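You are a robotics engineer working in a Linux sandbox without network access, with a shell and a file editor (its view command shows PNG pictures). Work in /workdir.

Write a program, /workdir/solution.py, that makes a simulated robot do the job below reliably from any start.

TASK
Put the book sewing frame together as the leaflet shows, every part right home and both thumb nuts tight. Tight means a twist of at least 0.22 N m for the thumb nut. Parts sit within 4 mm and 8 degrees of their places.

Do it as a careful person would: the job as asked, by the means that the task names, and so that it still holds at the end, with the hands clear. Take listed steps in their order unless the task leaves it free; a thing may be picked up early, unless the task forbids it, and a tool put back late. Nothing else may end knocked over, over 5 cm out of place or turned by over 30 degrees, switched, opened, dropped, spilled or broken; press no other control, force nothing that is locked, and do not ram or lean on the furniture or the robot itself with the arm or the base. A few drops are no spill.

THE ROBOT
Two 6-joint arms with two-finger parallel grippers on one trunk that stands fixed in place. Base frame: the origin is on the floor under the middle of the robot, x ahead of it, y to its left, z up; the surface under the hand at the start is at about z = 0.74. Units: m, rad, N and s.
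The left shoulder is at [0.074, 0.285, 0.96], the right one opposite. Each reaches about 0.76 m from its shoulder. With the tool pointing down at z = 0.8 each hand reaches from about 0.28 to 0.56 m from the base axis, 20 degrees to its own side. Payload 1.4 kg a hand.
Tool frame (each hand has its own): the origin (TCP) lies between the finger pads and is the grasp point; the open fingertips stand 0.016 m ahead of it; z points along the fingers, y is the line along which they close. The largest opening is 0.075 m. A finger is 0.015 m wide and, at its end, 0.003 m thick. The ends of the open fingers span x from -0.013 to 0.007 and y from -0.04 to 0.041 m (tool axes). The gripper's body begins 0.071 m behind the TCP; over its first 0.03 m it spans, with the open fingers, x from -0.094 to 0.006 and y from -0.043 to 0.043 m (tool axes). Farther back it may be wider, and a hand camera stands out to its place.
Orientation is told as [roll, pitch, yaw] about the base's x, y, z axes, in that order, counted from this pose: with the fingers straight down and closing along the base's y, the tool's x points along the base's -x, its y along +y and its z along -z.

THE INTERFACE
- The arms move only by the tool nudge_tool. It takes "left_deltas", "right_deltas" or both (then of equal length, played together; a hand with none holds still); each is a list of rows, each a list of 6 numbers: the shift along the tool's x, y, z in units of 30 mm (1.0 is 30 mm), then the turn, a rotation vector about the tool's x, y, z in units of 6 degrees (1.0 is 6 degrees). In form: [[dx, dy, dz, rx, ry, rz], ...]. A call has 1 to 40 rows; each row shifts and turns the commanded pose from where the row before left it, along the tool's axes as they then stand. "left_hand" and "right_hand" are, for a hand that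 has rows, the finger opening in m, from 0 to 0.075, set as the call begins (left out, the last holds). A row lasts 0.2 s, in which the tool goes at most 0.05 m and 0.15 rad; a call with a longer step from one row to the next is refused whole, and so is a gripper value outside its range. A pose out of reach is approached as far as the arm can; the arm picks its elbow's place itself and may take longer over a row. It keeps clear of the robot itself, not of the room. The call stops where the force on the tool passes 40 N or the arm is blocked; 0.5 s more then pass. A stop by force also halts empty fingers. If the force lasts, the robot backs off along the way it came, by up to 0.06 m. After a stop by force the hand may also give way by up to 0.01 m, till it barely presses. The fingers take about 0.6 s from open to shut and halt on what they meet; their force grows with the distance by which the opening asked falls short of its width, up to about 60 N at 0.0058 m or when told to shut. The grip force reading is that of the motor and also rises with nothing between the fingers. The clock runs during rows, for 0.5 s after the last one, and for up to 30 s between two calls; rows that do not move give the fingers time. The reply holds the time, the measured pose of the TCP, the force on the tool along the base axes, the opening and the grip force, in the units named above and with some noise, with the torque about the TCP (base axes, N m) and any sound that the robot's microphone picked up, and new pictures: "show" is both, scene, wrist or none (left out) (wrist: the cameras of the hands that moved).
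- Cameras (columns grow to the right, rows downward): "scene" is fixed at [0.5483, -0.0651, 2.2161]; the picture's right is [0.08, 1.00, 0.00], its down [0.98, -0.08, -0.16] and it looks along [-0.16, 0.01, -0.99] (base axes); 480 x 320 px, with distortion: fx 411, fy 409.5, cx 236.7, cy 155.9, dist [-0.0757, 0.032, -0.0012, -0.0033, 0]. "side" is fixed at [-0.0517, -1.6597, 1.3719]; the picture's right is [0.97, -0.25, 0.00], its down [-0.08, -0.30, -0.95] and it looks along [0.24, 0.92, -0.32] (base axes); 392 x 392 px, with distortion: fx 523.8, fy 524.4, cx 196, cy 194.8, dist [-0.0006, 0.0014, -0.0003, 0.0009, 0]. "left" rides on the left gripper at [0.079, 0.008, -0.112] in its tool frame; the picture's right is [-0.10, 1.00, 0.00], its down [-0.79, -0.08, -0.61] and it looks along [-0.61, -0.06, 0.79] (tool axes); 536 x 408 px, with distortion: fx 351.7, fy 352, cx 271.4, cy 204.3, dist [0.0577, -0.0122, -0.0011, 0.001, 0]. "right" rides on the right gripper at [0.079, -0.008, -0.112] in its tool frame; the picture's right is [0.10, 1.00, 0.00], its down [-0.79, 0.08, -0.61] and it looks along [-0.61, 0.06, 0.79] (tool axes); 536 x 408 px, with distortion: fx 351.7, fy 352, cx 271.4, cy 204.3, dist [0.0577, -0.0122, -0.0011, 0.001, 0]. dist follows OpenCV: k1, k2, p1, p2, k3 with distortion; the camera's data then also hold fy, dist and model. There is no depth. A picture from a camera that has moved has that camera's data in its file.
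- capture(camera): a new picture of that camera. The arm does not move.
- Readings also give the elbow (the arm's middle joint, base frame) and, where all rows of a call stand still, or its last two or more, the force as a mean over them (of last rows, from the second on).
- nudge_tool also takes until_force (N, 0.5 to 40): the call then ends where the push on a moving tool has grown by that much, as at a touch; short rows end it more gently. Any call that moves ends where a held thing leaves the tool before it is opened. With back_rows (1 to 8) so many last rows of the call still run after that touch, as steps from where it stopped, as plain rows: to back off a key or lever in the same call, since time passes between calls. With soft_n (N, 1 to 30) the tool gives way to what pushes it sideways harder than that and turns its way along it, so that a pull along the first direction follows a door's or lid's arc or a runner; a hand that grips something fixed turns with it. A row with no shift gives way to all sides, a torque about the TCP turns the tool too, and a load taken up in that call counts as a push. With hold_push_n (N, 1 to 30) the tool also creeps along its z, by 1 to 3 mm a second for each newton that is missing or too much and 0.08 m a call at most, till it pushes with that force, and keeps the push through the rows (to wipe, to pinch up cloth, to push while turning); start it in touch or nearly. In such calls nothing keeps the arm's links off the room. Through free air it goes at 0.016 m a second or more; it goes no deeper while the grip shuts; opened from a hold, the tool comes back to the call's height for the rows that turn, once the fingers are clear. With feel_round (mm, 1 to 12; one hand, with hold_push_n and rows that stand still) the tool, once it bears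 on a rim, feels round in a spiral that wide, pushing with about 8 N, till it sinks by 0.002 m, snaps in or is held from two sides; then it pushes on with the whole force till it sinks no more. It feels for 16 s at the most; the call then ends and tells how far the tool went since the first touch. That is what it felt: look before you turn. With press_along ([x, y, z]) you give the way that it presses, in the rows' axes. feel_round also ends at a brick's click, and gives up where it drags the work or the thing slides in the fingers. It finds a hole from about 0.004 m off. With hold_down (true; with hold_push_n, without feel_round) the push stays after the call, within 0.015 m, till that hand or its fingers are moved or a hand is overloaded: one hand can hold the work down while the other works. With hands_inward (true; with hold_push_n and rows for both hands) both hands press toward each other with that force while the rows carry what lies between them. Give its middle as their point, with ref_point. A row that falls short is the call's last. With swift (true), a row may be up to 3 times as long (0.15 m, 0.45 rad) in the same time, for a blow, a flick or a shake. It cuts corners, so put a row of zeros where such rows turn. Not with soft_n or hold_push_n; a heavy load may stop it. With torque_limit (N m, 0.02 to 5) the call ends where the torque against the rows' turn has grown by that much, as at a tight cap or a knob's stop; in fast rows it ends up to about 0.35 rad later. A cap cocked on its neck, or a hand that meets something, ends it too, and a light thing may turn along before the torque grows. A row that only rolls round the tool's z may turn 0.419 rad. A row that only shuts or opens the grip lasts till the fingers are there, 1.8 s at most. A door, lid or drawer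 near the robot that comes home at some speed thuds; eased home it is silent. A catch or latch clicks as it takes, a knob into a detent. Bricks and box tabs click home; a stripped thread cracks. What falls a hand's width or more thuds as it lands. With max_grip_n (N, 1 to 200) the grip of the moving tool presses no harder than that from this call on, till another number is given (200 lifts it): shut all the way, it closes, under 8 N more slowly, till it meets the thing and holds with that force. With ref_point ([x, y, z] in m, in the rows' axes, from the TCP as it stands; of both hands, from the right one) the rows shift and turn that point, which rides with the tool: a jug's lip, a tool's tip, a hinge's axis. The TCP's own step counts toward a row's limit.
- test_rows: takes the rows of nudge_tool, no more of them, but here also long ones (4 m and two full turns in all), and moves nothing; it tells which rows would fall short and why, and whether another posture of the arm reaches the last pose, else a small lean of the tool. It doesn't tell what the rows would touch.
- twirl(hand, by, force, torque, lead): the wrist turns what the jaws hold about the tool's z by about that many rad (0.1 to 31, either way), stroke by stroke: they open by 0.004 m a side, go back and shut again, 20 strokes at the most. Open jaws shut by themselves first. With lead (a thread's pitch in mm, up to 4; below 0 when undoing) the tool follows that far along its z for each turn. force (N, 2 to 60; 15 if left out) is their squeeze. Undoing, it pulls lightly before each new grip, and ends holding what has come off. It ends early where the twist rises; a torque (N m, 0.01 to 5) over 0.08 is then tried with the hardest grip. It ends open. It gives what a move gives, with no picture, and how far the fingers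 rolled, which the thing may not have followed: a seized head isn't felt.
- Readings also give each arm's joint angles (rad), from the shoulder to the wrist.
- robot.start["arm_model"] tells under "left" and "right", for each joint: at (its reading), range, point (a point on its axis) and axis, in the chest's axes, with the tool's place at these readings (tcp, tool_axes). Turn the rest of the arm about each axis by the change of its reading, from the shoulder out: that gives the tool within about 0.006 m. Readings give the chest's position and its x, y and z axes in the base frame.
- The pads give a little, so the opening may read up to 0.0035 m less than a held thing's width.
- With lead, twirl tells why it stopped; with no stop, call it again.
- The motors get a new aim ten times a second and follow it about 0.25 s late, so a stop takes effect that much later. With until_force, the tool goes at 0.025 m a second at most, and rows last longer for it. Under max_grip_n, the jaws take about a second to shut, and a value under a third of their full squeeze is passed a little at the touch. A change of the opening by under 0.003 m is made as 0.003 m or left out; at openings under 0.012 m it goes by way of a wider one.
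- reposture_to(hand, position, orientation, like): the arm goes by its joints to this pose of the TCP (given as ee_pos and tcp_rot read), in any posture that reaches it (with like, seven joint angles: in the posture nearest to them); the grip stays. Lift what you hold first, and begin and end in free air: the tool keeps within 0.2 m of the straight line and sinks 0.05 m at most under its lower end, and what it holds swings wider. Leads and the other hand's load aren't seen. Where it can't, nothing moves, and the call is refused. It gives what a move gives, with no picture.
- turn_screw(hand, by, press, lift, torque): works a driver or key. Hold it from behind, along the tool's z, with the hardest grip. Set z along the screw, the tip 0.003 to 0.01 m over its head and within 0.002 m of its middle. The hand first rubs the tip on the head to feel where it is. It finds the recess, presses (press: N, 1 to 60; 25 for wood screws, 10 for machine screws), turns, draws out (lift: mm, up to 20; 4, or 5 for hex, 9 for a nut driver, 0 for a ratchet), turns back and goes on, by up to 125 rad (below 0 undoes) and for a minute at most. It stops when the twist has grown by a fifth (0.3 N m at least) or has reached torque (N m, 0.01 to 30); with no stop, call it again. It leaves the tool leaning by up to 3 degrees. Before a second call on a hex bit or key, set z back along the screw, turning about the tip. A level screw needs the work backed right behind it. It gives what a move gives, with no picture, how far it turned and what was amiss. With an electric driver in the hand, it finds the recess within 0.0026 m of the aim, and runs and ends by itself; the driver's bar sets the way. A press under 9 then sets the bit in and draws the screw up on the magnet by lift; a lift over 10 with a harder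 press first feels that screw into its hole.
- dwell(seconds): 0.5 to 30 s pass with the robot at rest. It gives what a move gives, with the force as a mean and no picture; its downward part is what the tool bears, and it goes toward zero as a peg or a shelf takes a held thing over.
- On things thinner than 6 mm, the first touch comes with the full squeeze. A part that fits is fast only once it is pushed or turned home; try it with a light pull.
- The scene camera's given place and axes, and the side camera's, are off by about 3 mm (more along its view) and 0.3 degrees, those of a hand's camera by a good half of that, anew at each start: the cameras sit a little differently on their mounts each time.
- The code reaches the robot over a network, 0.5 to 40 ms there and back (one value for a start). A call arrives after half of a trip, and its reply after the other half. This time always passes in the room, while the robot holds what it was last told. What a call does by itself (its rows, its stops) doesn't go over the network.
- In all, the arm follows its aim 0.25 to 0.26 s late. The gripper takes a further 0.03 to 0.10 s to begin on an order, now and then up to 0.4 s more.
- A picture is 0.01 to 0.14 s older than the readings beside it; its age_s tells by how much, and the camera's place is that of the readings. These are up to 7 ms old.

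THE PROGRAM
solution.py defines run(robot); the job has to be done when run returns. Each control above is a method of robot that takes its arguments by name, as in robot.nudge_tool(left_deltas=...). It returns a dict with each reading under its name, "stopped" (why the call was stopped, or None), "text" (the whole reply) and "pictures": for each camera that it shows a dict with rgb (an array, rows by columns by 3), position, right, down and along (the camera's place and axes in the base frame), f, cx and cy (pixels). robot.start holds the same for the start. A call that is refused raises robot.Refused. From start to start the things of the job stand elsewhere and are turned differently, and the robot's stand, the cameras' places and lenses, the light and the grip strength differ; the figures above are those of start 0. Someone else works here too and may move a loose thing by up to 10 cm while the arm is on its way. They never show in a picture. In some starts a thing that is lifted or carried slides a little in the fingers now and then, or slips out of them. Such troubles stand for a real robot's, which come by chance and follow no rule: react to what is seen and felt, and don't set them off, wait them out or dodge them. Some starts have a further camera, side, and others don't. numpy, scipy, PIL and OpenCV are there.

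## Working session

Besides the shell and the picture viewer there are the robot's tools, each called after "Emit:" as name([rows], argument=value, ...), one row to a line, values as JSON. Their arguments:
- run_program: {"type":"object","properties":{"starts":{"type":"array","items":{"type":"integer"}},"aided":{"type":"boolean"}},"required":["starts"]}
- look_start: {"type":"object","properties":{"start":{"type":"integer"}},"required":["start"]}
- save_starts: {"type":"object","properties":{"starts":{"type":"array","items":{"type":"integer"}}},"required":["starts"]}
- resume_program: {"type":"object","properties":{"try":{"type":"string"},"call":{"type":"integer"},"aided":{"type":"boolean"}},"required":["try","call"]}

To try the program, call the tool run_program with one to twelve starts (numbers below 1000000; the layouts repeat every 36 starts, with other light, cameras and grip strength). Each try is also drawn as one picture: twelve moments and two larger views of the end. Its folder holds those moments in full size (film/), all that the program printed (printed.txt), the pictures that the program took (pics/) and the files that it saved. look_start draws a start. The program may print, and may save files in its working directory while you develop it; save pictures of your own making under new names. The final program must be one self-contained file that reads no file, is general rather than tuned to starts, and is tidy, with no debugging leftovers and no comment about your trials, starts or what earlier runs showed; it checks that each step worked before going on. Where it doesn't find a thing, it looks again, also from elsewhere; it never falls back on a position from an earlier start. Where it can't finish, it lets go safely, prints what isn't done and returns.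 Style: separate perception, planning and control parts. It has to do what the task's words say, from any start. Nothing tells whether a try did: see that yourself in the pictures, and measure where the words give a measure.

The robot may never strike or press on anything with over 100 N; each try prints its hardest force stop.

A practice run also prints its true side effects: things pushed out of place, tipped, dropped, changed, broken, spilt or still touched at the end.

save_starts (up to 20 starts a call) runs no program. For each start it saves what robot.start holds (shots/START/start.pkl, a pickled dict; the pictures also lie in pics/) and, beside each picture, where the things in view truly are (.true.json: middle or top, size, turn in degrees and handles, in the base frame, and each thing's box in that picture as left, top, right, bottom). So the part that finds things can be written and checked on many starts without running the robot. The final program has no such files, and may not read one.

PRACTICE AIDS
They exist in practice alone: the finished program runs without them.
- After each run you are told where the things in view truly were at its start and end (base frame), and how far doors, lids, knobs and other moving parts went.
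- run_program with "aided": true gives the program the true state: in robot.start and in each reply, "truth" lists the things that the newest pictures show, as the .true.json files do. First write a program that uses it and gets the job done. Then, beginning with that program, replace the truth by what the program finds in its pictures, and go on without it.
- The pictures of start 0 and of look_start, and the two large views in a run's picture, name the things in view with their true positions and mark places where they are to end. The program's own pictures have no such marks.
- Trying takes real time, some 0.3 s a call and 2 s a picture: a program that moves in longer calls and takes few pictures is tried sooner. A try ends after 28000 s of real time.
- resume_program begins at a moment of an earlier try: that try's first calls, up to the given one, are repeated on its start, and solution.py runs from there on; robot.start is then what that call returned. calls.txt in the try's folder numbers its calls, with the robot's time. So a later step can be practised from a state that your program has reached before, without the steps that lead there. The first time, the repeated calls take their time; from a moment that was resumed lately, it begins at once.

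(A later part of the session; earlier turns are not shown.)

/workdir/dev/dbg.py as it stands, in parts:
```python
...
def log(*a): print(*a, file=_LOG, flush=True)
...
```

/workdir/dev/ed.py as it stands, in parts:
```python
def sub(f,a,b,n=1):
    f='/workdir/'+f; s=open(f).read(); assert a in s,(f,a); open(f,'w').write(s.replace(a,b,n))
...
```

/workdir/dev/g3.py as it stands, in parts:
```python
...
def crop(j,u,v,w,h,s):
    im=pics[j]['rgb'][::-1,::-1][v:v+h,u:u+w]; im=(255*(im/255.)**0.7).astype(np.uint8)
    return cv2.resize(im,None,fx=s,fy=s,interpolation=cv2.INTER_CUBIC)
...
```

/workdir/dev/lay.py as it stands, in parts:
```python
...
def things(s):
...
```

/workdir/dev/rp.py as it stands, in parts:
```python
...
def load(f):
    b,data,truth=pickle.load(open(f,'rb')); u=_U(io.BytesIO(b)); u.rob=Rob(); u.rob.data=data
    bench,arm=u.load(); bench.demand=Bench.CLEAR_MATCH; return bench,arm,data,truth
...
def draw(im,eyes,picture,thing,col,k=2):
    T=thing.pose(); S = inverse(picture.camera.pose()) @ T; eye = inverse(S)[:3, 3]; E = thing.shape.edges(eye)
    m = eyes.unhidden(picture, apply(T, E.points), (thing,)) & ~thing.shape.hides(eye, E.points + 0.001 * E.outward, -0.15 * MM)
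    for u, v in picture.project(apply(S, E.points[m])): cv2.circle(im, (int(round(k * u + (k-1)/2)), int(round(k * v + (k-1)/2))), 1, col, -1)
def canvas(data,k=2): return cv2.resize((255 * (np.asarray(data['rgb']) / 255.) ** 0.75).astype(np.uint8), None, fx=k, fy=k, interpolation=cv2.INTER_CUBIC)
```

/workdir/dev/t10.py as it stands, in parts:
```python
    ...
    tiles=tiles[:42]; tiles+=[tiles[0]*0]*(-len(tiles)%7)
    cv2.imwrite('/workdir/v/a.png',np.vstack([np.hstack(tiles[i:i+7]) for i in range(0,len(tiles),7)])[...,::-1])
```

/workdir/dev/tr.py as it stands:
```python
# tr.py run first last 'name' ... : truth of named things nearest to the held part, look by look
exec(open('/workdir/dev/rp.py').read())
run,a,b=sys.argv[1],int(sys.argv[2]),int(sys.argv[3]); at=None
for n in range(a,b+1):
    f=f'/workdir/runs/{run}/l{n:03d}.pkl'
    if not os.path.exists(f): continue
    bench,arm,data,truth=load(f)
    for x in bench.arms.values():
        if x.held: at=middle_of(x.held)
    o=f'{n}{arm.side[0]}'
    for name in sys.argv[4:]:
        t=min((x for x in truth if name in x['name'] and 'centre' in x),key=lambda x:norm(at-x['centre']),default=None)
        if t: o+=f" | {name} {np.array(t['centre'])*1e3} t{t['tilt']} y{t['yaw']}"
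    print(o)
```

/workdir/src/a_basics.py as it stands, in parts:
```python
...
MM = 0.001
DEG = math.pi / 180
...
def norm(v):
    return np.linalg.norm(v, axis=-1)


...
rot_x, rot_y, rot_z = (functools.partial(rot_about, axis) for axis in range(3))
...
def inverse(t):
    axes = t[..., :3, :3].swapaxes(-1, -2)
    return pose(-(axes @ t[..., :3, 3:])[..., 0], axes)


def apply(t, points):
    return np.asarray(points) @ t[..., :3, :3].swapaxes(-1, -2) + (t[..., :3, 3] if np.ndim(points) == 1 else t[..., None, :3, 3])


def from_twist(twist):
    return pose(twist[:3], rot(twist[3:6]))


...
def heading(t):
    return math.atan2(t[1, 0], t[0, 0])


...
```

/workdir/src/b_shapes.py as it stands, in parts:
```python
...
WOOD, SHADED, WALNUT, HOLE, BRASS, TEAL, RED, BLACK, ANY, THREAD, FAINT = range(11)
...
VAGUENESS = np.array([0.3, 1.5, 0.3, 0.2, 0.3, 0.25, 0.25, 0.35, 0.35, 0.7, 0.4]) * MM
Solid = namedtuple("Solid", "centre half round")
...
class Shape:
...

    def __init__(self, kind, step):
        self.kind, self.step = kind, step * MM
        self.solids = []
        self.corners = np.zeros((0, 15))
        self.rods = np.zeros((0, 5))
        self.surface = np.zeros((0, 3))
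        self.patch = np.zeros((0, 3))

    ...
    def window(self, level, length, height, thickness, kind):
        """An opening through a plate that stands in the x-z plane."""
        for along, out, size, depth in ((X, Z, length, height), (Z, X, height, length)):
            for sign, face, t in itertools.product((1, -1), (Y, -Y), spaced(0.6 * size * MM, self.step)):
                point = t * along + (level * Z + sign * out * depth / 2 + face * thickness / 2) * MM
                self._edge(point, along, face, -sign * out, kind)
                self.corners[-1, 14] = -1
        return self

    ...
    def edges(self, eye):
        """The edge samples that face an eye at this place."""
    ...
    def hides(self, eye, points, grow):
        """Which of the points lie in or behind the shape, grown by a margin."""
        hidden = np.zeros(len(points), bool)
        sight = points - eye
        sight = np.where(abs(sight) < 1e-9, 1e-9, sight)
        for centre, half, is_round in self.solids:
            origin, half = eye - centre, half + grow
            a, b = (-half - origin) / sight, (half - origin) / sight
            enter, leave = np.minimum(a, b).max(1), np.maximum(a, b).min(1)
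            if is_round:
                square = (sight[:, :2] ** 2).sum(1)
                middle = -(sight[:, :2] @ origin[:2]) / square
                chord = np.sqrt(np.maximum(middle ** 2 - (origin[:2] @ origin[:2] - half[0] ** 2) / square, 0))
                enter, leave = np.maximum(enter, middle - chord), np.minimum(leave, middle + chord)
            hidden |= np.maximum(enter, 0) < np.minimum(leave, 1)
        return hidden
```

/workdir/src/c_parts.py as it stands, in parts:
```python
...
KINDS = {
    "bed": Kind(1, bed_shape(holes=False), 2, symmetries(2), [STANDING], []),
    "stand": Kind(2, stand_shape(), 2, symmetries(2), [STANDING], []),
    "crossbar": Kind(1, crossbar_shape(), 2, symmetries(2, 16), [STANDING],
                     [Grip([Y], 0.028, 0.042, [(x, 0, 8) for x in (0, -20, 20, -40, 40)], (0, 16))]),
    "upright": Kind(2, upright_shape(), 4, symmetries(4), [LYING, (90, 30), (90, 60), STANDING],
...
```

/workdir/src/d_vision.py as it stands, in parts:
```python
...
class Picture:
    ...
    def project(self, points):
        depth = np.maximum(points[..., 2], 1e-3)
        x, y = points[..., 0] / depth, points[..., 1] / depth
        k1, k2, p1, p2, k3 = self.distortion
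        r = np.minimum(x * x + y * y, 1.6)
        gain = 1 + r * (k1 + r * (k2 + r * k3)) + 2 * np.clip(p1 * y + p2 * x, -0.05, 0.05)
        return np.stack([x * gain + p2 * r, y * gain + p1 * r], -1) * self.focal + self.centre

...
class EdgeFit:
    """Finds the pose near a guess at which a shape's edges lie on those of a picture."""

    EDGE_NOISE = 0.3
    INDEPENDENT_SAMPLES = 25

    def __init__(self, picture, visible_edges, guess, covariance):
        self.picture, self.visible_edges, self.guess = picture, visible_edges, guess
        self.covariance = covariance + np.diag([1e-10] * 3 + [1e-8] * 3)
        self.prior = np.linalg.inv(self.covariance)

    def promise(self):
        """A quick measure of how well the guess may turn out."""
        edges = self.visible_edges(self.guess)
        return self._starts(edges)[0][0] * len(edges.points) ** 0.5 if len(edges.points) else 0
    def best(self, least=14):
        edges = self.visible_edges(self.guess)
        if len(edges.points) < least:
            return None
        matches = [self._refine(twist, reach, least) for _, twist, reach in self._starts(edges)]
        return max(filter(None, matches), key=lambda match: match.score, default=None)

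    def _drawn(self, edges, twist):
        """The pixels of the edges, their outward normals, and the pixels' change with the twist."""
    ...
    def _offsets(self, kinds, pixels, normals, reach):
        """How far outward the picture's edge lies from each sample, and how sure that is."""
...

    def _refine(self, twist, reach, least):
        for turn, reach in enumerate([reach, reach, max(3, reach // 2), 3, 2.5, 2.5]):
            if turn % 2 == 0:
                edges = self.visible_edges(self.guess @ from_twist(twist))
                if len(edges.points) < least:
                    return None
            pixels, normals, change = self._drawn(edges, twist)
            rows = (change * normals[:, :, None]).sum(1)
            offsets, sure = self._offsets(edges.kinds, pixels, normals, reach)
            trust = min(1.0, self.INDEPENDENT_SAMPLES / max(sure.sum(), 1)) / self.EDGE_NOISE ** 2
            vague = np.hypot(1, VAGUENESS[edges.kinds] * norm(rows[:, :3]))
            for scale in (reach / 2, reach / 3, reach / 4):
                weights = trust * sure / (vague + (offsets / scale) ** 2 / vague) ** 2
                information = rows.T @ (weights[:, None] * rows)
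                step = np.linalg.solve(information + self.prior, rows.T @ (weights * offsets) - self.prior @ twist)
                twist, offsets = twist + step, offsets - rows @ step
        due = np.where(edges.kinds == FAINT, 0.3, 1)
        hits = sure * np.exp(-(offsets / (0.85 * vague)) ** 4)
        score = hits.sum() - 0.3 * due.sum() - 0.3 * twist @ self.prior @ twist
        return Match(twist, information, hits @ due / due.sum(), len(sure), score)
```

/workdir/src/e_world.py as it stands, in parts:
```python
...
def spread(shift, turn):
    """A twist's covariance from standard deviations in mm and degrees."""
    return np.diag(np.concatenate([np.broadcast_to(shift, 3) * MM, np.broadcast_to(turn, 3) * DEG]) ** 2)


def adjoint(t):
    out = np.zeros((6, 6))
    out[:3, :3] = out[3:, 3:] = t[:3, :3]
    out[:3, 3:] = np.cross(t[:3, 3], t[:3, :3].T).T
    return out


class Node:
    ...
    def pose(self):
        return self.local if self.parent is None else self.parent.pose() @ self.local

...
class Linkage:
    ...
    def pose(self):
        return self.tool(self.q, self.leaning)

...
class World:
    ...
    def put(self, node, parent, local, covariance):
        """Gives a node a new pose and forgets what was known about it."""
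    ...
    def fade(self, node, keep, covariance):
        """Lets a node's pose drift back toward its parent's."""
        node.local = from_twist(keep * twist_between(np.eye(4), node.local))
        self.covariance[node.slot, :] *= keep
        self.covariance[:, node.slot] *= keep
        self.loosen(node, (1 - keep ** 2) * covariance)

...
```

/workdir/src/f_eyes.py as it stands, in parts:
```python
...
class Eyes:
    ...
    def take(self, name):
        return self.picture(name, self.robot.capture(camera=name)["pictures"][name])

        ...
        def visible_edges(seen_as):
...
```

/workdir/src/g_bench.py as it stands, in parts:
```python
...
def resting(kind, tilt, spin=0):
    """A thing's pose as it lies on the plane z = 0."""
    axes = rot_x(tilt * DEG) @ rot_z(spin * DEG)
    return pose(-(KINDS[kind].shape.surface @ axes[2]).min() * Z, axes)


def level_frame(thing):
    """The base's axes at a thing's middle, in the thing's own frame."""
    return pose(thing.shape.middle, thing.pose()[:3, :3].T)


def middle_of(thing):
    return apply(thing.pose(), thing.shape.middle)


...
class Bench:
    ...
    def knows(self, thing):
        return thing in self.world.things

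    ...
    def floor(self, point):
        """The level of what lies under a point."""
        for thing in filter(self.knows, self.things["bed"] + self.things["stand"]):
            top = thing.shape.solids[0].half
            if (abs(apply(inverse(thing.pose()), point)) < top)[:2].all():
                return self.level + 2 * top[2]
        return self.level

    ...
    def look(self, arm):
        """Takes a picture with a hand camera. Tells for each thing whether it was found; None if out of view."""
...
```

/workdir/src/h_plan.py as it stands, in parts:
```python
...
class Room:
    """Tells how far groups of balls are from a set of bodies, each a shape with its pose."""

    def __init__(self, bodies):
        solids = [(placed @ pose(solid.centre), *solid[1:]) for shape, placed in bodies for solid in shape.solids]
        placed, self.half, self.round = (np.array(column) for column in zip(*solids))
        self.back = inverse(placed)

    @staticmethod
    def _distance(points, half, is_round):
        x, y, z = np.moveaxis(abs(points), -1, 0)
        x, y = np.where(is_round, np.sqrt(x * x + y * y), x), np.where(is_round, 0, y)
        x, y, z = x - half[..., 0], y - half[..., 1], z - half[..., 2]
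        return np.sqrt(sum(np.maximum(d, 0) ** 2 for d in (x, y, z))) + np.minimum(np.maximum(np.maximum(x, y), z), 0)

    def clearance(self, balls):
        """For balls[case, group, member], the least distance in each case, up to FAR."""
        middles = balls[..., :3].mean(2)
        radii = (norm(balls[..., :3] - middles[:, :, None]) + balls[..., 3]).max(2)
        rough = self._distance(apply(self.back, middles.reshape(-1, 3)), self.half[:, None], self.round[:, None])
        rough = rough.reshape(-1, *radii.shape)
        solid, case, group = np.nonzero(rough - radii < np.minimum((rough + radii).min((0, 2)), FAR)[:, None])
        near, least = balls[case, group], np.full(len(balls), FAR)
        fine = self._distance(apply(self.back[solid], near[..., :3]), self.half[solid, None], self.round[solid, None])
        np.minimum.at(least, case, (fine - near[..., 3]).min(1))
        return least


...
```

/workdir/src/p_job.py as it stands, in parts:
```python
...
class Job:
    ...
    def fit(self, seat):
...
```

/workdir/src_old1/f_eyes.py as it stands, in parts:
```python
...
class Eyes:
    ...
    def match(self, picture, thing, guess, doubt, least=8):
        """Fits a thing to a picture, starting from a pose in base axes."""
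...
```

```bash
cd /workdir && sed -n 832,837p runs/031_start25/calls.txt | cut -c1-250; sed -n 215,346p src/g_bench.py; sed -n 1,163p src/e_world.py | awk '/^class World/{f=1} f'
```

```text
832 1370.2 s capture
833 1371.8 s nudge_tool
834 1372.7 s nudge_tool
835 1374.0 s nudge_tool
836 1375.4 s nudge_tool
837 1377.5 s nudge_tool
        """Finds out which way round a stand is, and so where its parts are."""
        def load(turn, outer):
            parts = []
            for kind, local in stand_load(outer):
                parts.append(next(part for part in self.things[kind] if not self.knows(part)))
                self.world.put(parts[-1], stand, turn @ local, SEATED_PLAY[kind] + spread((0.5, 0.5, 0), 0))
            return parts

        options = []
        for form in itertools.product(KINDS["stand"].symmetries, (1, -1)):
            parts = load(*form)
            matches = [self.eyes.fit(picture, part).best() for part in parts]
            options.append((sum(match.share for match in matches if match), form))
            for part in parts:
                self.lose(part)
                part.local = np.eye(4)
        (second, _), (best, form) = sorted(options, key=lambda option: option[0])[-2:]
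        if best > max(1.5, second + 0.7):
            self.unread.remove(stand)
            self.world.relabel(stand, form[0])
            stand.shape = stand_shape(form[1])
            for part in load(np.eye(4), form[1]):
                self._follow(picture, part)

    def _unexplained(self, picture, known):
        """A mask of where a picture shows the table, or things on it that are not among the known ones."""
        back = inverse(picture.camera.pose())
        grid = np.stack(np.meshgrid(*(np.arange(2, size, 4) for size in picture.size)), -1)
        places = on_level(picture, grid, self.level + 0.01)
        free = self.inset(places) > -0.025
        if picture.camera.name in self.arms:
            free &= ~LEAFLET.hides(*(apply(inverse(self.leaflet @ LEAFLET_LEAN), p) for p in (inverse(back)[:3, 3], places)), 0.008)
        mask = cv2.resize(free.reshape(grid.shape[:2]).astype(np.uint8), picture.size.tolist()) * (1 - picture.covered)
        for seen in (apply(back @ thing.pose(), thing.shape.surface) for thing in known):
            if (seen[:, 2] > 0.02).any():
                outline = np.round(hull(picture.project(seen[seen[:, 2] > 0.02]))).astype(np.int32)
                cv2.polylines(cv2.fillConvexPoly(mask, outline, 0), [outline], True, 0, 3)
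        return mask

    def _regions(self, picture, material):
        """Masks of where a material shows, from generous ones to strict ones."""
        if picture.camera.name not in self.arms:
            mask, hue = self._unexplained(picture, self.world.things), picture.logs(1) @ np.float32(HUES[material])
            return [mask * (hue > level) for level in np.linspace(*np.percentile(hue[mask > 0], [40, 100]), 14)[2:-1]]
        alike = [thing for thing in self.world.things if material in (WOOD, WALNUT) or thing.name not in FURNITURE]
        mask, logs, (tint, scope) = self._unexplained(picture, alike), picture.logs(1.5), TINTS[material]
        strangeness = norm((logs[..., ::2] - logs[..., 1:2] - tint) / scope)
        return [mask * (strangeness < level) for level in np.linspace(1.1, 0.6, 6)]

    def _blobs(self, picture, kind):
        """Outlines and places of the patches that have a kind's colour and about its size, the boldest first."""
        spec, back, blobs = KINDS[kind], inverse(picture.camera.pose()), []
        sides = np.sort(np.ptp(spec.shape.surface, axis=0))
        least = np.min([np.sort(np.ptp(apply(resting(kind, *rest), spec.shape.patch)[:, :2], axis=0)) for rest in spec.rests], 0)
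        for region in self._regions(picture, spec.shape.kind):
            for contour in cv2.findContours(region, cv2.RETR_LIST, cv2.CHAIN_APPROX_SIMPLE)[0]:
                area, outline = -cv2.contourArea(contour, True), hull(contour)
                if area < max(3, 0.6 * cv2.contourArea(outline)):
                    continue
                place = on_level(picture, centroid(outline), self.level + 0.027 + sides[0] / 2)[0]
                place = on_level(picture, centroid(outline), self.floor(place) + sides[0] / 2)[0]
                scale = picture.focal[0] / apply(back, place)[2]
                length = max(cv2.minAreaRect(outline)[1]) / scale
                if 0.4 * least.prod() < area / scale ** 2 < 2 * sides[1:].prod() and 0.65 * least[1] < length < 1.6 * sides[2]:
                    same = next((b for b in blobs if norm(b[0][1] - place) < 0.4 * sides[1:].mean()), None)
                    if same is None:
                        blobs.append(same := [])
                    same.append((outline, place))
        return [same[len(same) // 2] for same in sorted(blobs, key=len, reverse=True)[:8]]

    def _guesses(self, picture, kind, outline, place, former):
        """The resting poses in which a thing would fill a patch's outline, turned as little as may be from the former."""
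        spec, back, guesses = KINDS[kind], inverse(picture.camera.pose()), [(0, None)]
        above = on_level(picture, centroid(outline), self.level + 0.035)[0]
        patches = {len(points): points for points in (spec.shape.patch, spec.shape.surface)}.values()
        for rest, floor, patch in itertools.product(spec.rests, {self.level, self.floor(above)}, patches):
            span = math.pi / (spec.turns if rest[0] % 180 == 0 else 1)
            for yaw in heading(former) + np.arange(-span, span, min(0.26, 0.016 / spec.shape.radius)):
                placed = pose(axes=rot_z(yaw)) @ resting(kind, *rest)
                middle = apply(placed, patch).mean(0)
                placed[:3, 3] += [*(place - middle)[:2], floor]
                for _ in range(3):
                    drawn = silhouette(picture, apply(back @ placed, patch))
                    wanted, got = on_level(picture, [centroid(outline), centroid(drawn)], floor + middle[2])
                    placed[:3, 3] += wanted - got
                if floor in (self.level, self.floor(apply(placed, spec.shape.middle))):
                    guesses.append((overlap(drawn, outline), placed))
        enough = max(0.4, max(share for share, _ in guesses) - 0.012 / spec.shape.radius - 0.02)
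        return [placed for share, placed in guesses if share >= enough]

    def _discover(self, picture, kind, within):
        """Fits the missing things of a kind to the patches of a picture, and returns those that were found."""
        lost, found = [thing for thing in self.things[kind] if not self.knows(thing)], []
        for outline, place in self._blobs(picture, kind) if lost else ():
            thing = min(lost, key=lambda thing: norm(middle_of(thing) - place), default=None)
            fresh = all(norm(middle_of(other) - place) > 0.5 * other.shape.radius for other in found)
            whole = picture.shows(picture.rays(outline + 3 * unit(outline - centroid(outline))), 0).all()
            near = norm(place - picture.camera.pose()[:3, 3]) < within
            if thing and fresh and whole and near and self._identify(picture, thing, outline, place):
                lost.remove(thing)
                found.append(thing)
        return found

    def _identify(self, picture, thing, outline, place):
        """Tries to fit a thing to a patch: at rest, or leaning on something where that fits far better."""
        def suppose(placed, covariance):
            self.world.put(thing, None, placed, spread(0, (0, 0, 8 * (thing.name == "hanger"))))
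            self.world.loosen(thing, covariance, level_frame(thing))
            return self.eyes.fit(picture, thing)

        def in_view(placed):
            return self.eyes.unhidden(picture, apply(placed, thing.shape.surface), (thing,)).mean() > 0.8

        former, size, close, tries = thing.local, thing.shape.radius, picture.camera.name in self.arms, []
        seed = spread((2 + 15 * size, 2 + 15 * size, 0), (0, 0, min(8, 0.4 / size)))
        guesses = [guess for guess in self._guesses(picture, thing.name, outline, place, former) if not close or in_view(guess)]
        guesses.sort(key=lambda guess: -suppose(guess, seed).promise())
        for lean in (spread(0, 0), spread((0, 0, 3), (10, 10, 0)))[:1 + (close and thing.name not in FURNITURE)]:
            for guess in guesses[:3]:
                match = suppose(guess, seed + lean).best(least=25)
                if match and match.share > self.demand + 0.08 * lean.any():
                    tries.append((match.score - 0.15 * match.count * lean.any(), guess, lean, match))
        if not tries:
            self.lose(thing)
            thing.local = former
            return False
        _, guess, lean, match = max(tries, key=lambda entry: entry[0])
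        suppose(guess, spread((20, 20, 0), (0, 0, 10)) + lean)
        self.world.absorb(thing, picture.camera, match)
        return True


class World:
    MODEL_DOUBT = spread(0.1, 0.05)

    def __init__(self):
        self.members, self.things = [], []
        self.covariance = np.zeros((0, 0))

    def allot(self, member, size):
        self.members.append(member)
        self.covariance = np.pad(self.covariance, (0, size))
        return slice(len(self.covariance) - size, len(self.covariance))

    def put(self, node, parent, local, covariance):
        """Gives a node a new pose and forgets what was known about it."""
        node.parent, node.local = parent, local
        self.covariance[node.slot, :] = self.covariance[:, node.slot] = 0
        self.covariance[node.slot, node.slot] = covariance
        if node.shape is not None and node not in self.things:
            self.things.append(node)
        return node

    def loosen(self, node, covariance, about=np.eye(4)):
        """Adds doubt, given in the frame `about` of the node's own frame."""
        self.covariance[node.slot, node.slot] += adjoint(about) @ covariance @ adjoint(about).T

    def fade(self, node, keep, covariance):
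        """Lets a node's pose drift back toward its parent's."""
        node.local = from_twist(keep * twist_between(np.eye(4), node.local))
        self.covariance[node.slot, :] *= keep
        self.covariance[:, node.slot] *= keep
        self.loosen(node, (1 - keep ** 2) * covariance)

    def relation(self, node, other):
        """How the node moves against another, in its own axes, with each number of the filter."""
        size = len(self.covariance)
        return adjoint(inverse(node.pose())) @ (node.motion(size) - (0 if other is None else other.motion(size)))

    def hand_over(self, node, parent):
        """Gives a node a new parent and leaves it where it is."""
        change = np.eye(len(self.covariance))
        change[node.slot] = self.relation(node, parent)
        self.covariance = change @ self.covariance @ change.T
        node.parent, node.local = parent, node.pose() if parent is None else inverse(parent.pose()) @ node.pose()

    def relabel(self, node, turn):
        """Turns a node's frame by a symmetry of its shape."""
        change = np.eye(len(self.covariance))
        change[node.slot, node.slot] = adjoint(inverse(turn))
        self.covariance, node.local = change @ self.covariance @ change.T, node.local @ turn

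    def doubt(self, node, other):
        relation = self.relation(node, other)
        return relation @ self.covariance @ relation.T + self.MODEL_DOUBT

    def absorb(self, node, camera, match):
        doubt, cross = self.doubt(node, camera), self.covariance @ self.relation(node, camera).T
        shrink = np.linalg.solve(np.eye(6) + match.information @ doubt, match.information)
        self._update(cross @ np.linalg.solve(doubt, match.twist), cross @ shrink @ cross.T)

    def constrain(self, node, other, rows, misses, noise):
        """Takes in that rows @ (the node's twist against the other) equals the misses."""
        rows = np.atleast_2d(rows) @ self.relation(node, other)
        cross = self.covariance @ rows.T
        gain = cross @ np.linalg.inv(rows @ cross + np.eye(len(rows)) * np.square(noise))
        self._update(gain @ np.atleast_1d(misses), gain @ cross.T)

    def _update(self, change, shrink):
        self.covariance = self.covariance - (shrink + shrink.T) / 2
        for member in self.members:
            member.correct(change[member.slot])
```

```bash
cd /workdir && cat > dev/t15.py <<'E'
exec(open('/workdir/dev/rp.py').read())
last=None
for f in sorted(glob.glob('/workdir/runs/031_start0/l*.pkl')):
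    if f.endswith('log.pkl'): continue
    bench,arm,data,truth=load(f)
    for h in bench.things['hanger']:
        if bench.knows(h) and norm(middle_of(h)-[.214,.211,.747])<0.04:
            s=f"{middle_of(h)*1e3} {np.round(h.pose()[:3,2],2).tolist()}"
            if last is None or norm(middle_of(h)-last)>0.001: print(f[-8:],s)
            last=middle_of(h)
E
python dev/t15.py | head; grep -n "hanger" runs/031_start0/log.txt | head -24 | sed 's/ \+/ /g'
```

```text
l015.pkl [210.  214.4 740.6] [0.99, -0.05, 0.13]
l065.pkl [211.2 215.1 740.1] [0.99, -0.05, 0.13]
l088.pkl [211.5 220.  742.2] [0.99, 0.04, 0.16]
l090.pkl [210.1 234.2 742.4] [0.99, -0.02, 0.16]
11: p4l hanger True 0.88>0.92/99 [-9.1 3.2 2.5] [ 4.4 17.2 9.8] err [-0.1 -1.8 -0.5] tilt 80/79 yaw 0/2.0
15: p5l hanger True 0.74>0.75/111 [ 0.6 -0.4 0.7] [-0. 0.4 10.8] err [-0.8 -3.8 -0.4] tilt 80/79 yaw 2/2.0
28: p7r hanger True 1.00/18 [-0.1 -0. 0.5] [ 0. 0.1 -0.3] err [-1.7 -2.7 -0.4] tilt 80/79 yaw 2/2.0
44: p11l hanger True 0.98>0.98/97 [ 2.3 -1.8 2. ] [-1.4 -4.9 12.2] err [-1.6 -1.3 0.1] tilt 79/80 yaw 127/130.0
49: p12r hanger True 0.72>0.75/110 [-0.4 1. 1.3] [ 3.7 1.1 -4.2] err [-1.4 -2.9 -0. ] tilt 79/79 yaw 165/166.0
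55: p14l hanger True 0.79/48 [ 0.7 -0.1 1. ] [ 0. -0.3 10.1] err [-3.2 -1.3 0.1] tilt 79/80 yaw 129/130.0
58: p14l hanger True 0.63>0.88/119 [ 5. -4.8 -0.9] [ 3.6 -0.9 -10.4] err [-4. 3.4 -6.4] tilt 83/79 yaw 86/85.0
60:= step 2 move_aside hanger@81 c38 t94 real 57
62:= step 2 move_aside hanger@27 c38 t94 real 58
64:= step 2 move_aside hanger@-27 c38 t94 real 58
65:= step 2 move_aside hanger@-81 c38 t94 real 58
71: p15r hanger True 0.51/16 [-0.5 -0.2 0.2] [ 0. -0.1 0. ] err [-2.9 -3. -0.5] tilt 80/79 yaw 2/2.0
72: p15r hanger True 0.85/109 [ 0.3 -0.2 -0.1] [-0. -0.2 1.4] err [-2. -2.1 -0.1] tilt 79/79 yaw 165/166.0
79: p16r hanger True 0.86/103 [ 0. -0. 0.1] [-0. -0.1 0.4] err [-1.6 -2. -0.1] tilt 79/79 yaw 165/166.0
86: p17r hanger True 0.95/83 [ 0.1 -0.1 0.1] [-0. -0. 0.3] err [-1.7 -1.8 -0.1] tilt 79/79 yaw 165/166.0
112: p23r hanger True 0.65>0.66/47 [ 0.1 -0.1 0.3] [ 0. -0.1 0.1] err [-1.4 -1.6 -0.1] tilt 79/79 yaw 165/166.0
119: p24r hanger True 0.70>0.68/36 [ 0.5 -0. 0.1] [-0.1 1.6 0.3] err [-1.2 -1.5 -0.1] tilt 79/79 yaw 165/166.0
126: p25r hanger True 0.81/19 [ 0.1 -0.1 0.1] [-0. -0. 0.] err [-1.3 -1.4 -0.1] tilt 79/79 yaw 165/166.0
251: p50l hanger True 0.88/100 [-0.1 -0.1 -0.1] [ 0. -0. 0.4] err [-2.5 -2.6 -0.5] tilt 80/79 yaw 2/2.0
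259: p51l hanger True 0.88/100 [-0.1 -0.1 -0.1] [0. 0. 0.4] err [-2.7 -2.5 -0.5] tilt 80/79 yaw 2/2.0
275: p53l hanger True 0.82/75 [ 0.4 -0.1 0. ] [0. 0. 0.4] err [-2.9 -2.7 -0.5] tilt 80/79 yaw 2/2.0
291: p55l hanger True 0.85/82 [-0.1 0. -0. ] [0. 0. 0.3] err [-2.9 -2.7 -0.5] tilt 80/79 yaw 2/2.0
307: p57l hanger True 0.85/92 [-0.1 -0. -0. ] [0. 0. 0.3] err [-3. -2.8 -0.5] tilt 80/79 yaw 2/2.0
315: p58l hanger True 0.84/81 [ 0.1 -0.1 -0. ] [0. 0. 0.3] err [-3. -2.8 -0.5] tilt 80/79 yaw 3/2.0
```

```bash
cd /workdir && cat > dev/crop.py <<'E'
# crop.py kind half zoom run:n ... : raw crops round the held (or nearest) thing of a kind -> v/a.png
exec(open('/workdir/dev/rp.py').read())
kind,H,K=sys.argv[1],int(sys.argv[2]),int(sys.argv[3]); ims=[]
for a in sys.argv[4:]:
    run,n=a.split(':'); bench,arm,data,truth=load(f'/workdir/runs/{run}/l{int(n):03d}.pkl')
    bench.look(arm); pic=bench.eyes.take(arm.side); L=pic.camera.pose()
    t=next((x.held for x in bench.arms.values() if x.held),None) or min(filter(bench.knows,bench.things[kind]),key=lambda t:norm(middle_of(t)-apply(L,0.15*Z)))
    u,v=np.round(pic.project(apply(inverse(L),middle_of(t)))).astype(int)
    im=canvas(data,K)
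    if not os.environ.get('RAW'): draw(im,bench.eyes,pic,t,(0,255,255),K)
    im=np.pad(im,((H*K,H*K),(H*K,H*K),(0,0)))[v*K:(v+2*H)*K,u*K:(u+2*H)*K][::-1,::-1].copy()
    cv2.putText(im,a,(3,12),0,0.4,(255,255,0)); ims.append(im)
while len(ims)%4 and len(ims)>4: ims.append(ims[0]*0)
cv2.imwrite('/workdir/v/a.png',np.vstack([np.hstack(ims[k:k+4]) for k in range(0,len(ims),4)])[...,::-1])
E
python dev/crop.py hanger 70 3 031_start0:14 031_start0:50 031_start6:198 031_start6:200 031_start6:203 031_start6:207 031_start25:219 031_start25:227
```

```text
(no output)
```

View /workdir/v/a.png

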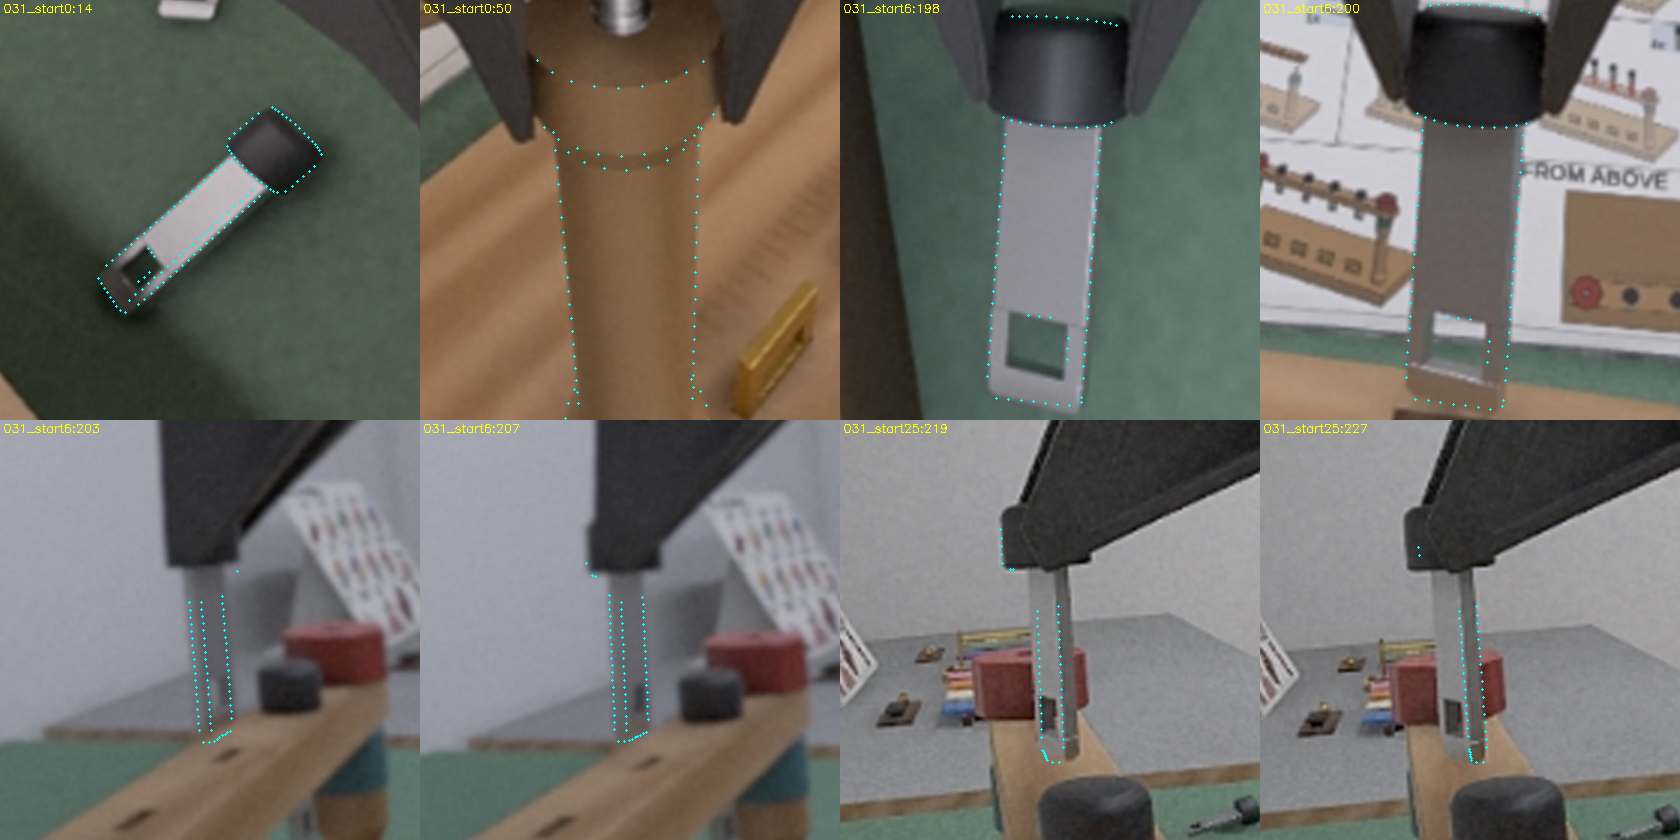

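```bash
cd /workdir && cat > dev/t16.py <<'E'
# true spin of held hangers against the planned and the fitted one -> /tmp/hs.pkl
exec(open('/workdir/dev/rp.py').read())
import re
def spin(local):
    y=inverse(local)[:3,1]; return (math.atan2(y[1],y[0])/DEG+90)%180-90
out=[]
for d in sorted(glob.glob('/workdir/runs/'+sys.argv[1])):
    L=open(d+'/log.txt').read().split('\n')
    for i,l in enumerate(L):
        m=re.match(r'  > insert c\d+ p(\d+) (\w+) crossbar',l)
        if not m or 'SETBACK' in L[i+1] or 'SETBACK' in L[i-1]: continue
        n=int(m[1]); b0,a0,_,_=load(f'{d}/l{n:03d}.pkl'); b1,a1,_,_=load(f'{d}/l{n+1:03d}.pkl'); b,a,data,truth=load(f'{d}/l{n+2:03d}.pkl')
        h=a.held; t=min((x for x in truth if 'hanger' in x['name'] and 'centre' in x),key=lambda x:norm(middle_of(h)-x['centre']))
        e=(t['yaw']-heading(h.pose())/DEG+90)%180-90
        print(d[-11:],n,f"planned {spin(a0.held.local):.0f} after look {spin(a1.held.local):.0f} later {spin(h.local):.0f} true {spin(h.local)-e:.0f}", next(x for x in L[i::-1] if '> pick' in x)[-34:])
        out.append((d,n,spin(h.local)-e))
pickle.dump(out,open('/tmp/hs.pkl','wb'))
E
python dev/t16.py '03*'
```

```text
/030_start3 110 planned -0 after look -2 later -3 true 12  right w0.02 cost 1.4 endtilt 0.91
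/031_start0 153 planned -14 after look -7 later -8 true -19  right w0.02 cost 1.6 endtilt 1.05
/031_start0 191 planned -14 after look -6 later -8 true -9  right w0.02 cost 1.1 endtilt 0.99
031_start25 191 planned 31 after look 10 later 11 true 12 ] left w0.02 cost 1.6 endtilt 0.93
031_start25 205 planned -15 after look -14 later -13 true -15 ] left w0.02 cost 1.0 endtilt 0.74
031_start25 214 planned -14 after look 3 later 3 true -19  right w0.02 cost 1.8 endtilt 1.17
/031_start6 180 planned 17 after look 12 later 12 true 13  right w0.02 cost 1.1 endtilt 0.81
/031_start6 198 planned 17 after look 0 later 3 true 17  right w0.02 cost 1.1 endtilt 0.81
/031_start6 216 planned -15 after look -20 later -21 true -25 ] left w0.02 cost 1.4 endtilt 1.01
/031_start6 230 planned 15 after look 12 later 10 true 15 ] left w0.02 cost 1.3 endtilt 0.73
```

```bash
cd /workdir && cat dev/ed.py && PYTHONPATH=dev python - <<'E'
from ed import *
sub('src/d_vision.py','''            vague = np.hypot(1, VAGUENESS[edges.kinds] * norm(rows[:, :3]))
            for scale in (reach / 2, reach / 3, reach / 4):
                weights = trust * sure / (vague + (offsets / scale) ** 2 / vague) ** 2
                information = rows.T @ (weights[:, None] * rows)
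                step = np.linalg.solve(information + self.prior, rows.T @ (weights * offsets) - self.prior @ twist)
''','''            blur = VAGUENESS[edges.kinds] * norm(rows[:, :3])
            vague, biases = np.hypot(1, blur), self._stretches(edges.kinds, normals) * self.SHARED_ERROR * blur
            for scale in (reach / 2, reach / 3, reach / 4):
                weights = trust * sure / (vague + (offsets / scale) ** 2 / vague) ** 2
                weighted = weights * (rows.T - (rows.T * weights) @ biases.T / (1 + biases ** 2 @ weights) @ biases)
                information = weighted @ rows
                step = np.linalg.solve(information + self.prior, weighted @ offsets - self.prior @ twist)
''')
sub('src/d_vision.py','''    def _refine(self''','''    @staticmethod
    def _stretches(kinds, normals):
        """For each fairly straight stretch of edge, which samples belong to it. They share a part of their error."""
        sectors = np.floor(np.arctan2(*normals.T) / (math.pi / 4) + 0.5) % 8
        numbers = np.cumsum(np.diff(8 * kinds + sectors, prepend=-1) != 0)
        return numbers == np.unique(numbers)[:, None]

    def _refine(self''')
sub('src/d_vision.py','''    INDEPENDENT_SAMPLES = 25
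''','''    INDEPENDENT_SAMPLES = 25
    SHARED_ERROR = 0.5
''')
E
cat > dev/t17.py <<'E'
# t17.py 'runs' kinds 'setup' [v]: chained replay of each insertion's first looks; error of held part against its base
exec(open('/workdir/dev/rp.py').read())
import re
NAMES = dict(bed='frame bed', crossbar='crossbar', upright='upright', collar='height collar', nut='thumb nut', anchor='tape anchor', hanger='tape hanger')
SPIN=None; LOOKS=3
exec(sys.argv[3]); res={}
def true(t,truth): return min((x for x in truth if x['name']==NAMES[t.name] and 'centre' in x),key=lambda x:norm(middle_of(t)-x['centre']))
for d in sorted(glob.glob('/workdir/runs/'+sys.argv[1])):
    L=open(d+'/log.txt').read().split('\n')
    for i,l in enumerate(L):
        m=re.match(r'  > insert c\d+ p(\d+) (\w+) (\w+)',l)
        if not m or '!!' in L[i+1] or 'SETBACK' in L[i-1]: continue
        n=int(m[1]); B,A,data,truth=load(f'{d}/l{n:03d}.pkl'); h=A.held
        if h is None or h.name not in sys.argv[2]: continue
        if SPIN is not None and h.name=='hanger':
            c=B.world.covariance; k=h.slot.start+5; c[k,:]=c[:,k]=0; c[k,k]=(SPIN*DEG)**2
        sh=[]
        for k in range(LOOKS):
            if k:
                bench,arm,data,truth=load(f'{d}/l{n+k:03d}.pkl')
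                for s,x in B.arms.items():
                    y=bench.arms[s]; moved=y.q-x.q
                    if abs(moved).max()>0: B.world.fade(x.hand,0.96**2*math.exp(-norm(moved)/0.8),x.SLOP)
                    x.linkage.q,x.linkage.leaning,x.opening=y.q,y.linkage.leaning,y.opening
                B.eyes.robot.data=data; A=B.arms[arm.side]
            B.look(A)
        base=min(filter(B.knows,B.things[m[3]]),key=lambda t:norm((middle_of(t)-middle_of(h))[:2]))
        try: th,tb=true(h,truth),true(base,truth)
        except ValueError: continue
        e=((middle_of(h)-th['centre'])-(middle_of(base)-tb['centre']))*1e3
        per=360/max(KINDS[h.name].turns,2); ey=(heading(h.pose())/DEG-th['yaw']+per/2)%per-per/2 if KINDS[h.name].turns<=4 else 0
        et=math.acos(min(1,abs(h.pose()[2,2])))/DEG-th['tilt']
        res.setdefault(h.name,[]).append([*e,et,ey])
        if len(sys.argv)>4: print(d[-11:],n,h.name,np.array([*e,et,ey]))
for k,v in res.items(): v=np.array(v); print(k.ljust(8),len(v),'mean',v.mean(0),'rms',np.round(np.sqrt((v**2).mean(0)),2).tolist())
E
export OMP_NUM_THREADS=1 OPENBLAS_NUM_THREADS=1
K=anchor,upright,collar,crossbar,nut,hanger
(time python dev/t17.py '031*' $K 'EdgeFit.SHARED_ERROR=0' > /tmp/o0) 2>&1 | grep real & python dev/t17.py '031*' $K 'EdgeFit.SHARED_ERROR=0.5' >/tmp/o1; wait; python dev/t17.py '031*' $K 'EdgeFit.SHARED_ERROR=1' >/tmp/o2 & python dev/t17.py '031*' $K 'EdgeFit.SHARED_ERROR=0.7;EdgeFit.INDEPENDENT_SAMPLES=100' >/tmp/o3; wait; tail -n 9 /tmp/o[0-3]
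```

```text
def sub(f,a,b,n=1):
    f='/workdir/'+f; s=open(f).read(); assert a in s,(f,a); open(f,'w').write(s.replace(a,b,n))
def between(f,a,b,new):
    f='/workdir/'+f; s=open(f).read(); i=s.index(a); j=s.index(b,i) if b else len(s); open(f,'w').write(s[:i]+new+s[j:])
real	0m53.007s
==> /tmp/o0 <==
anchor   16 mean [ 0.3 -0.1  0.1 -1.1 -0. ] rms [0.62, 0.39, 0.46, 1.25, 0.51]
upright  8 mean [ 0.2 -0.1  0.2  0.2  0.7] rms [0.51, 0.37, 0.41, 0.31, 2.27]
collar   8 mean [0.3 0.  0.4 0.2 0. ] rms [0.58, 0.4, 0.67, 0.42, 0.0]
crossbar 4 mean [ 0.2 -0.6  0.  -0.4  0.2] rms [0.78, 1.15, 0.71, 0.46, 0.53]
nut      8 mean [-1.2 -0.5  2.7 -0.6  0. ] rms [2.61, 0.62, 6.85, 1.63, 0.0]
hanger   9 mean [ 0.9  0.1  0.7 -0.3 -1.9] rms [1.7, 0.53, 0.77, 0.55, 9.4]

==> /tmp/o1 <==
anchor   16 mean [ 0.4 -0.1  0.  -1.1 -0. ] rms [0.61, 0.38, 0.43, 1.21, 0.49]
upright  8 mean [ 0.3 -0.1  0.1  0.2  0.7] rms [0.54, 0.38, 0.4, 0.3, 2.29]
collar   8 mean [0.3 0.1 0.3 0.2 0. ] rms [0.58, 0.37, 0.64, 0.43, 0.0]
crossbar 4 mean [ 0.3  0.   0.2 -0.5  0. ] rms [0.78, 1.25, 0.69, 0.5, 0.17]
nut      8 mean [-1.  -0.5  2.5 -0.5  0. ] rms [2.59, 0.58, 6.64, 1.67, 0.0]
hanger   9 mean [ 0.9  0.1  0.6 -0.2 -0.6] rms [1.65, 0.47, 0.69, 0.56, 2.44]

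==> /tmp/o2 <==
anchor   16 mean [ 0.4 -0.1 -0.  -1.  -0. ] rms [0.66, 0.38, 0.46, 1.07, 0.47]
upright  8 mean [ 0.3 -0.1  0.   0.2  0.3] rms [0.54, 0.38, 0.4, 0.31, 1.43]
collar   8 mean [0.5 0.1 0.3 0.2 0. ] rms [0.69, 0.4, 0.64, 0.42, 0.0]
crossbar 4 mean [ 0.4  0.1  0.2 -0.4  0. ] rms [0.82, 1.24, 0.65, 0.45, 0.16]
nut      8 mean [-0.9 -0.5  2.4 -0.5  0. ] rms [2.57, 0.69, 6.62, 1.76, 0.0]
hanger   9 mean [ 1.   0.1  0.6 -0.1 -0.7] rms [1.6, 0.48, 0.65, 0.57, 2.51]

==> /tmp/o3 <==
anchor   16 mean [ 0.5 -0.1 -0.1 -1.   0. ] rms [0.66, 0.37, 0.44, 1.17, 0.45]
upright  8 mean [ 0.3 -0.2  0.   0.2  0.3] rms [0.58, 0.45, 0.4, 0.3, 2.75]
collar   8 mean [0.4 0.1 0.4 0.2 0. ] rms [0.67, 0.41, 0.68, 0.43, 0.0]
crossbar 4 mean [ 0.3 -0.2  0.4 -0.4  0. ] rms [0.84, 1.47, 0.67, 0.46, 0.16]
nut      8 mean [-0.9 -0.5  2.4 -0.5  0. ] rms [2.55, 0.56, 6.58, 1.67, 0.0]
hanger   9 mean [ 1.   0.1  0.6 -0.1 -0.2] rms [1.68, 0.43, 0.66, 0.54, 1.6]
```

```bash
cd /workdir && PYTHONPATH=dev python - <<'E'
from ed import *
sub('src/d_vision.py','''    INDEPENDENT_SAMPLES = 25
    SHARED_ERROR = 0.5''','''    INDEPENDENT_SAMPLES = 60
    SHARED_ERROR = 0.7''')
sub('src/b_shapes.py','''    def __init__(self, kind, step):
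''','''    opening = None

    def __init__(self, kind, step):
''')
sub('src/b_shapes.py','''x-z plane."""
''','''x-z plane."""
        self.opening = Solid(level * MM * Z, np.array([length, thickness + 3, height]) * MM / 2, False)
''')
sub('src/b_shapes.py','''            hidden |= np.maximum(enter, 0)''','''            elif self.opening:
                leave = leave * (abs(points - self.opening.centre) > self.opening.half).any(1)
            hidden |= np.maximum(enter, 0)''')
E
cat > dev/c7.py <<'E'
# residuals of lying hangers/nuts at their true resting pose, by edge
exec(open('/workdir/dev/rp.py').read())
kind=sys.argv[2]; exec(sys.argv[3] if len(sys.argv)>3 else '')
R={}; shares=[]
for f in sorted(glob.glob(f'/workdir/runs/{sys.argv[1]}/l[0-9]*.pkl')):
    b,arm,data,truth=load(f); pic=None; eye=b.eyes.cameras[arm.side].pose()[:3,3]
    for h in b.things[kind]:
        if not b.knows(h) or (h.parent and h.parent.name!='stand') or norm(middle_of(h)-eye)>0.2: continue
        t=min((x for x in truth if kind in x['name'] and 'centre' in x),key=lambda x:norm(middle_of(h)-x['centre']),default=None)
        if not t or t['tilt'] not in (0,79,80) or norm(middle_of(h)-t['centre'])>0.01: continue
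        pic=pic or b.eyes.take(arm.side); P=h.pose()
        if kind=='hanger':
            T=pose(axes=rot_z(math.atan2(P[0,2],-P[1,2])))@resting(kind,79.3); T=pose((middle_of(h)-apply(T,h.shape.middle))*[1,1,0]+0.7402*Z)@T
            b.world.put(h,None,T,0)
        A=adjoint(level_frame(h)); F=b.eyes.fit(pic,h,A@spread((2,2,0.01),(0.01,0.01,3))@A.T); m=F.best(25)
        if not m or m.share<0.5: continue
        shares.append(m.share)
        E=F.visible_edges(F.guess@from_twist(m.twist)); px,nr,ch=F._drawn(E,m.twist); off,sure=F._offsets(E.kinds,px,nr,3)
        sc=norm((ch*nr[:,:,None]).sum(1)[:,:3])*1e-3
        for p,tg,o,k,d,s in zip(E.points*1e3,E.tangents,E.outward,E.kinds,off/sc,sure):
            if kind=='hanger': part='head' if k==BLACK else 'win' if abs(p[0])<5 and 3<p[2]<15 else 'blade'
            else: part=''
            key=(part,int(k),'side' if abs(tg[2])>0.5 else f"z{round(p[2]/4)*4}")
            R.setdefault(key,[]).append((d,s))
print(len(shares),np.percentile(shares,[10,50,90])*100)
for k,v in sorted(R.items()):
    v=np.array(v); g=v[v[:,1]>0.5,0]
    if len(g)>15: print(k,len(v),f"sure {v[:,1].mean():.2f}",np.round(np.percentile(g,[15,50,85]),2).tolist())
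E
python dev/c7.py '031*' hanger > /tmp/o0 & python dev/c7.py '031*' nut; wait; cat /tmp/o0
```

```text
17 [81.9 89.9 94.6]
('', 3, 'z20') 263 sure 1.00 [0.02, 0.12, 0.22]
('', 6, 'side') 196 sure 0.99 [-0.53, -0.23, 0.09]
('', 6, 'z0') 324 sure 0.99 [-0.05, 0.14, 0.34]
('', 6, 'z16') 467 sure 0.99 [-0.17, 0.04, 0.24]
55 [61.3 75.7 88.8]
('blade', 8, 'side') 2017 sure 0.97 [-0.48, -0.12, 0.11]
('blade', 8, 'z0') 456 sure 0.82 [-0.92, -0.37, 0.1]
('blade', 8, 'z40') 16 sure 1.00 [-0.13, 0.03, 0.13]
('blade', 10, 'side') 515 sure 0.99 [-0.26, 0.26, 0.46]
('blade', 10, 'z0') 23 sure 1.00 [0.12, 0.44, 0.66]
('head', 7, 'side') 490 sure 0.99 [-0.44, -0.19, -0.03]
('head', 7, 'z44') 613 sure 0.93 [-0.26, -0.01, 0.15]
('head', 7, 'z56') 778 sure 0.97 [-0.47, -0.16, 0.08]
('win', 8, 'side') 250 sure 0.95 [-0.43, -0.06, 0.13]
('win', 8, 'z12') 123 sure 0.98 [-0.71, -0.39, 0.06]
('win', 8, 'z4') 126 sure 0.97 [-0.75, -0.06, 0.37]
```

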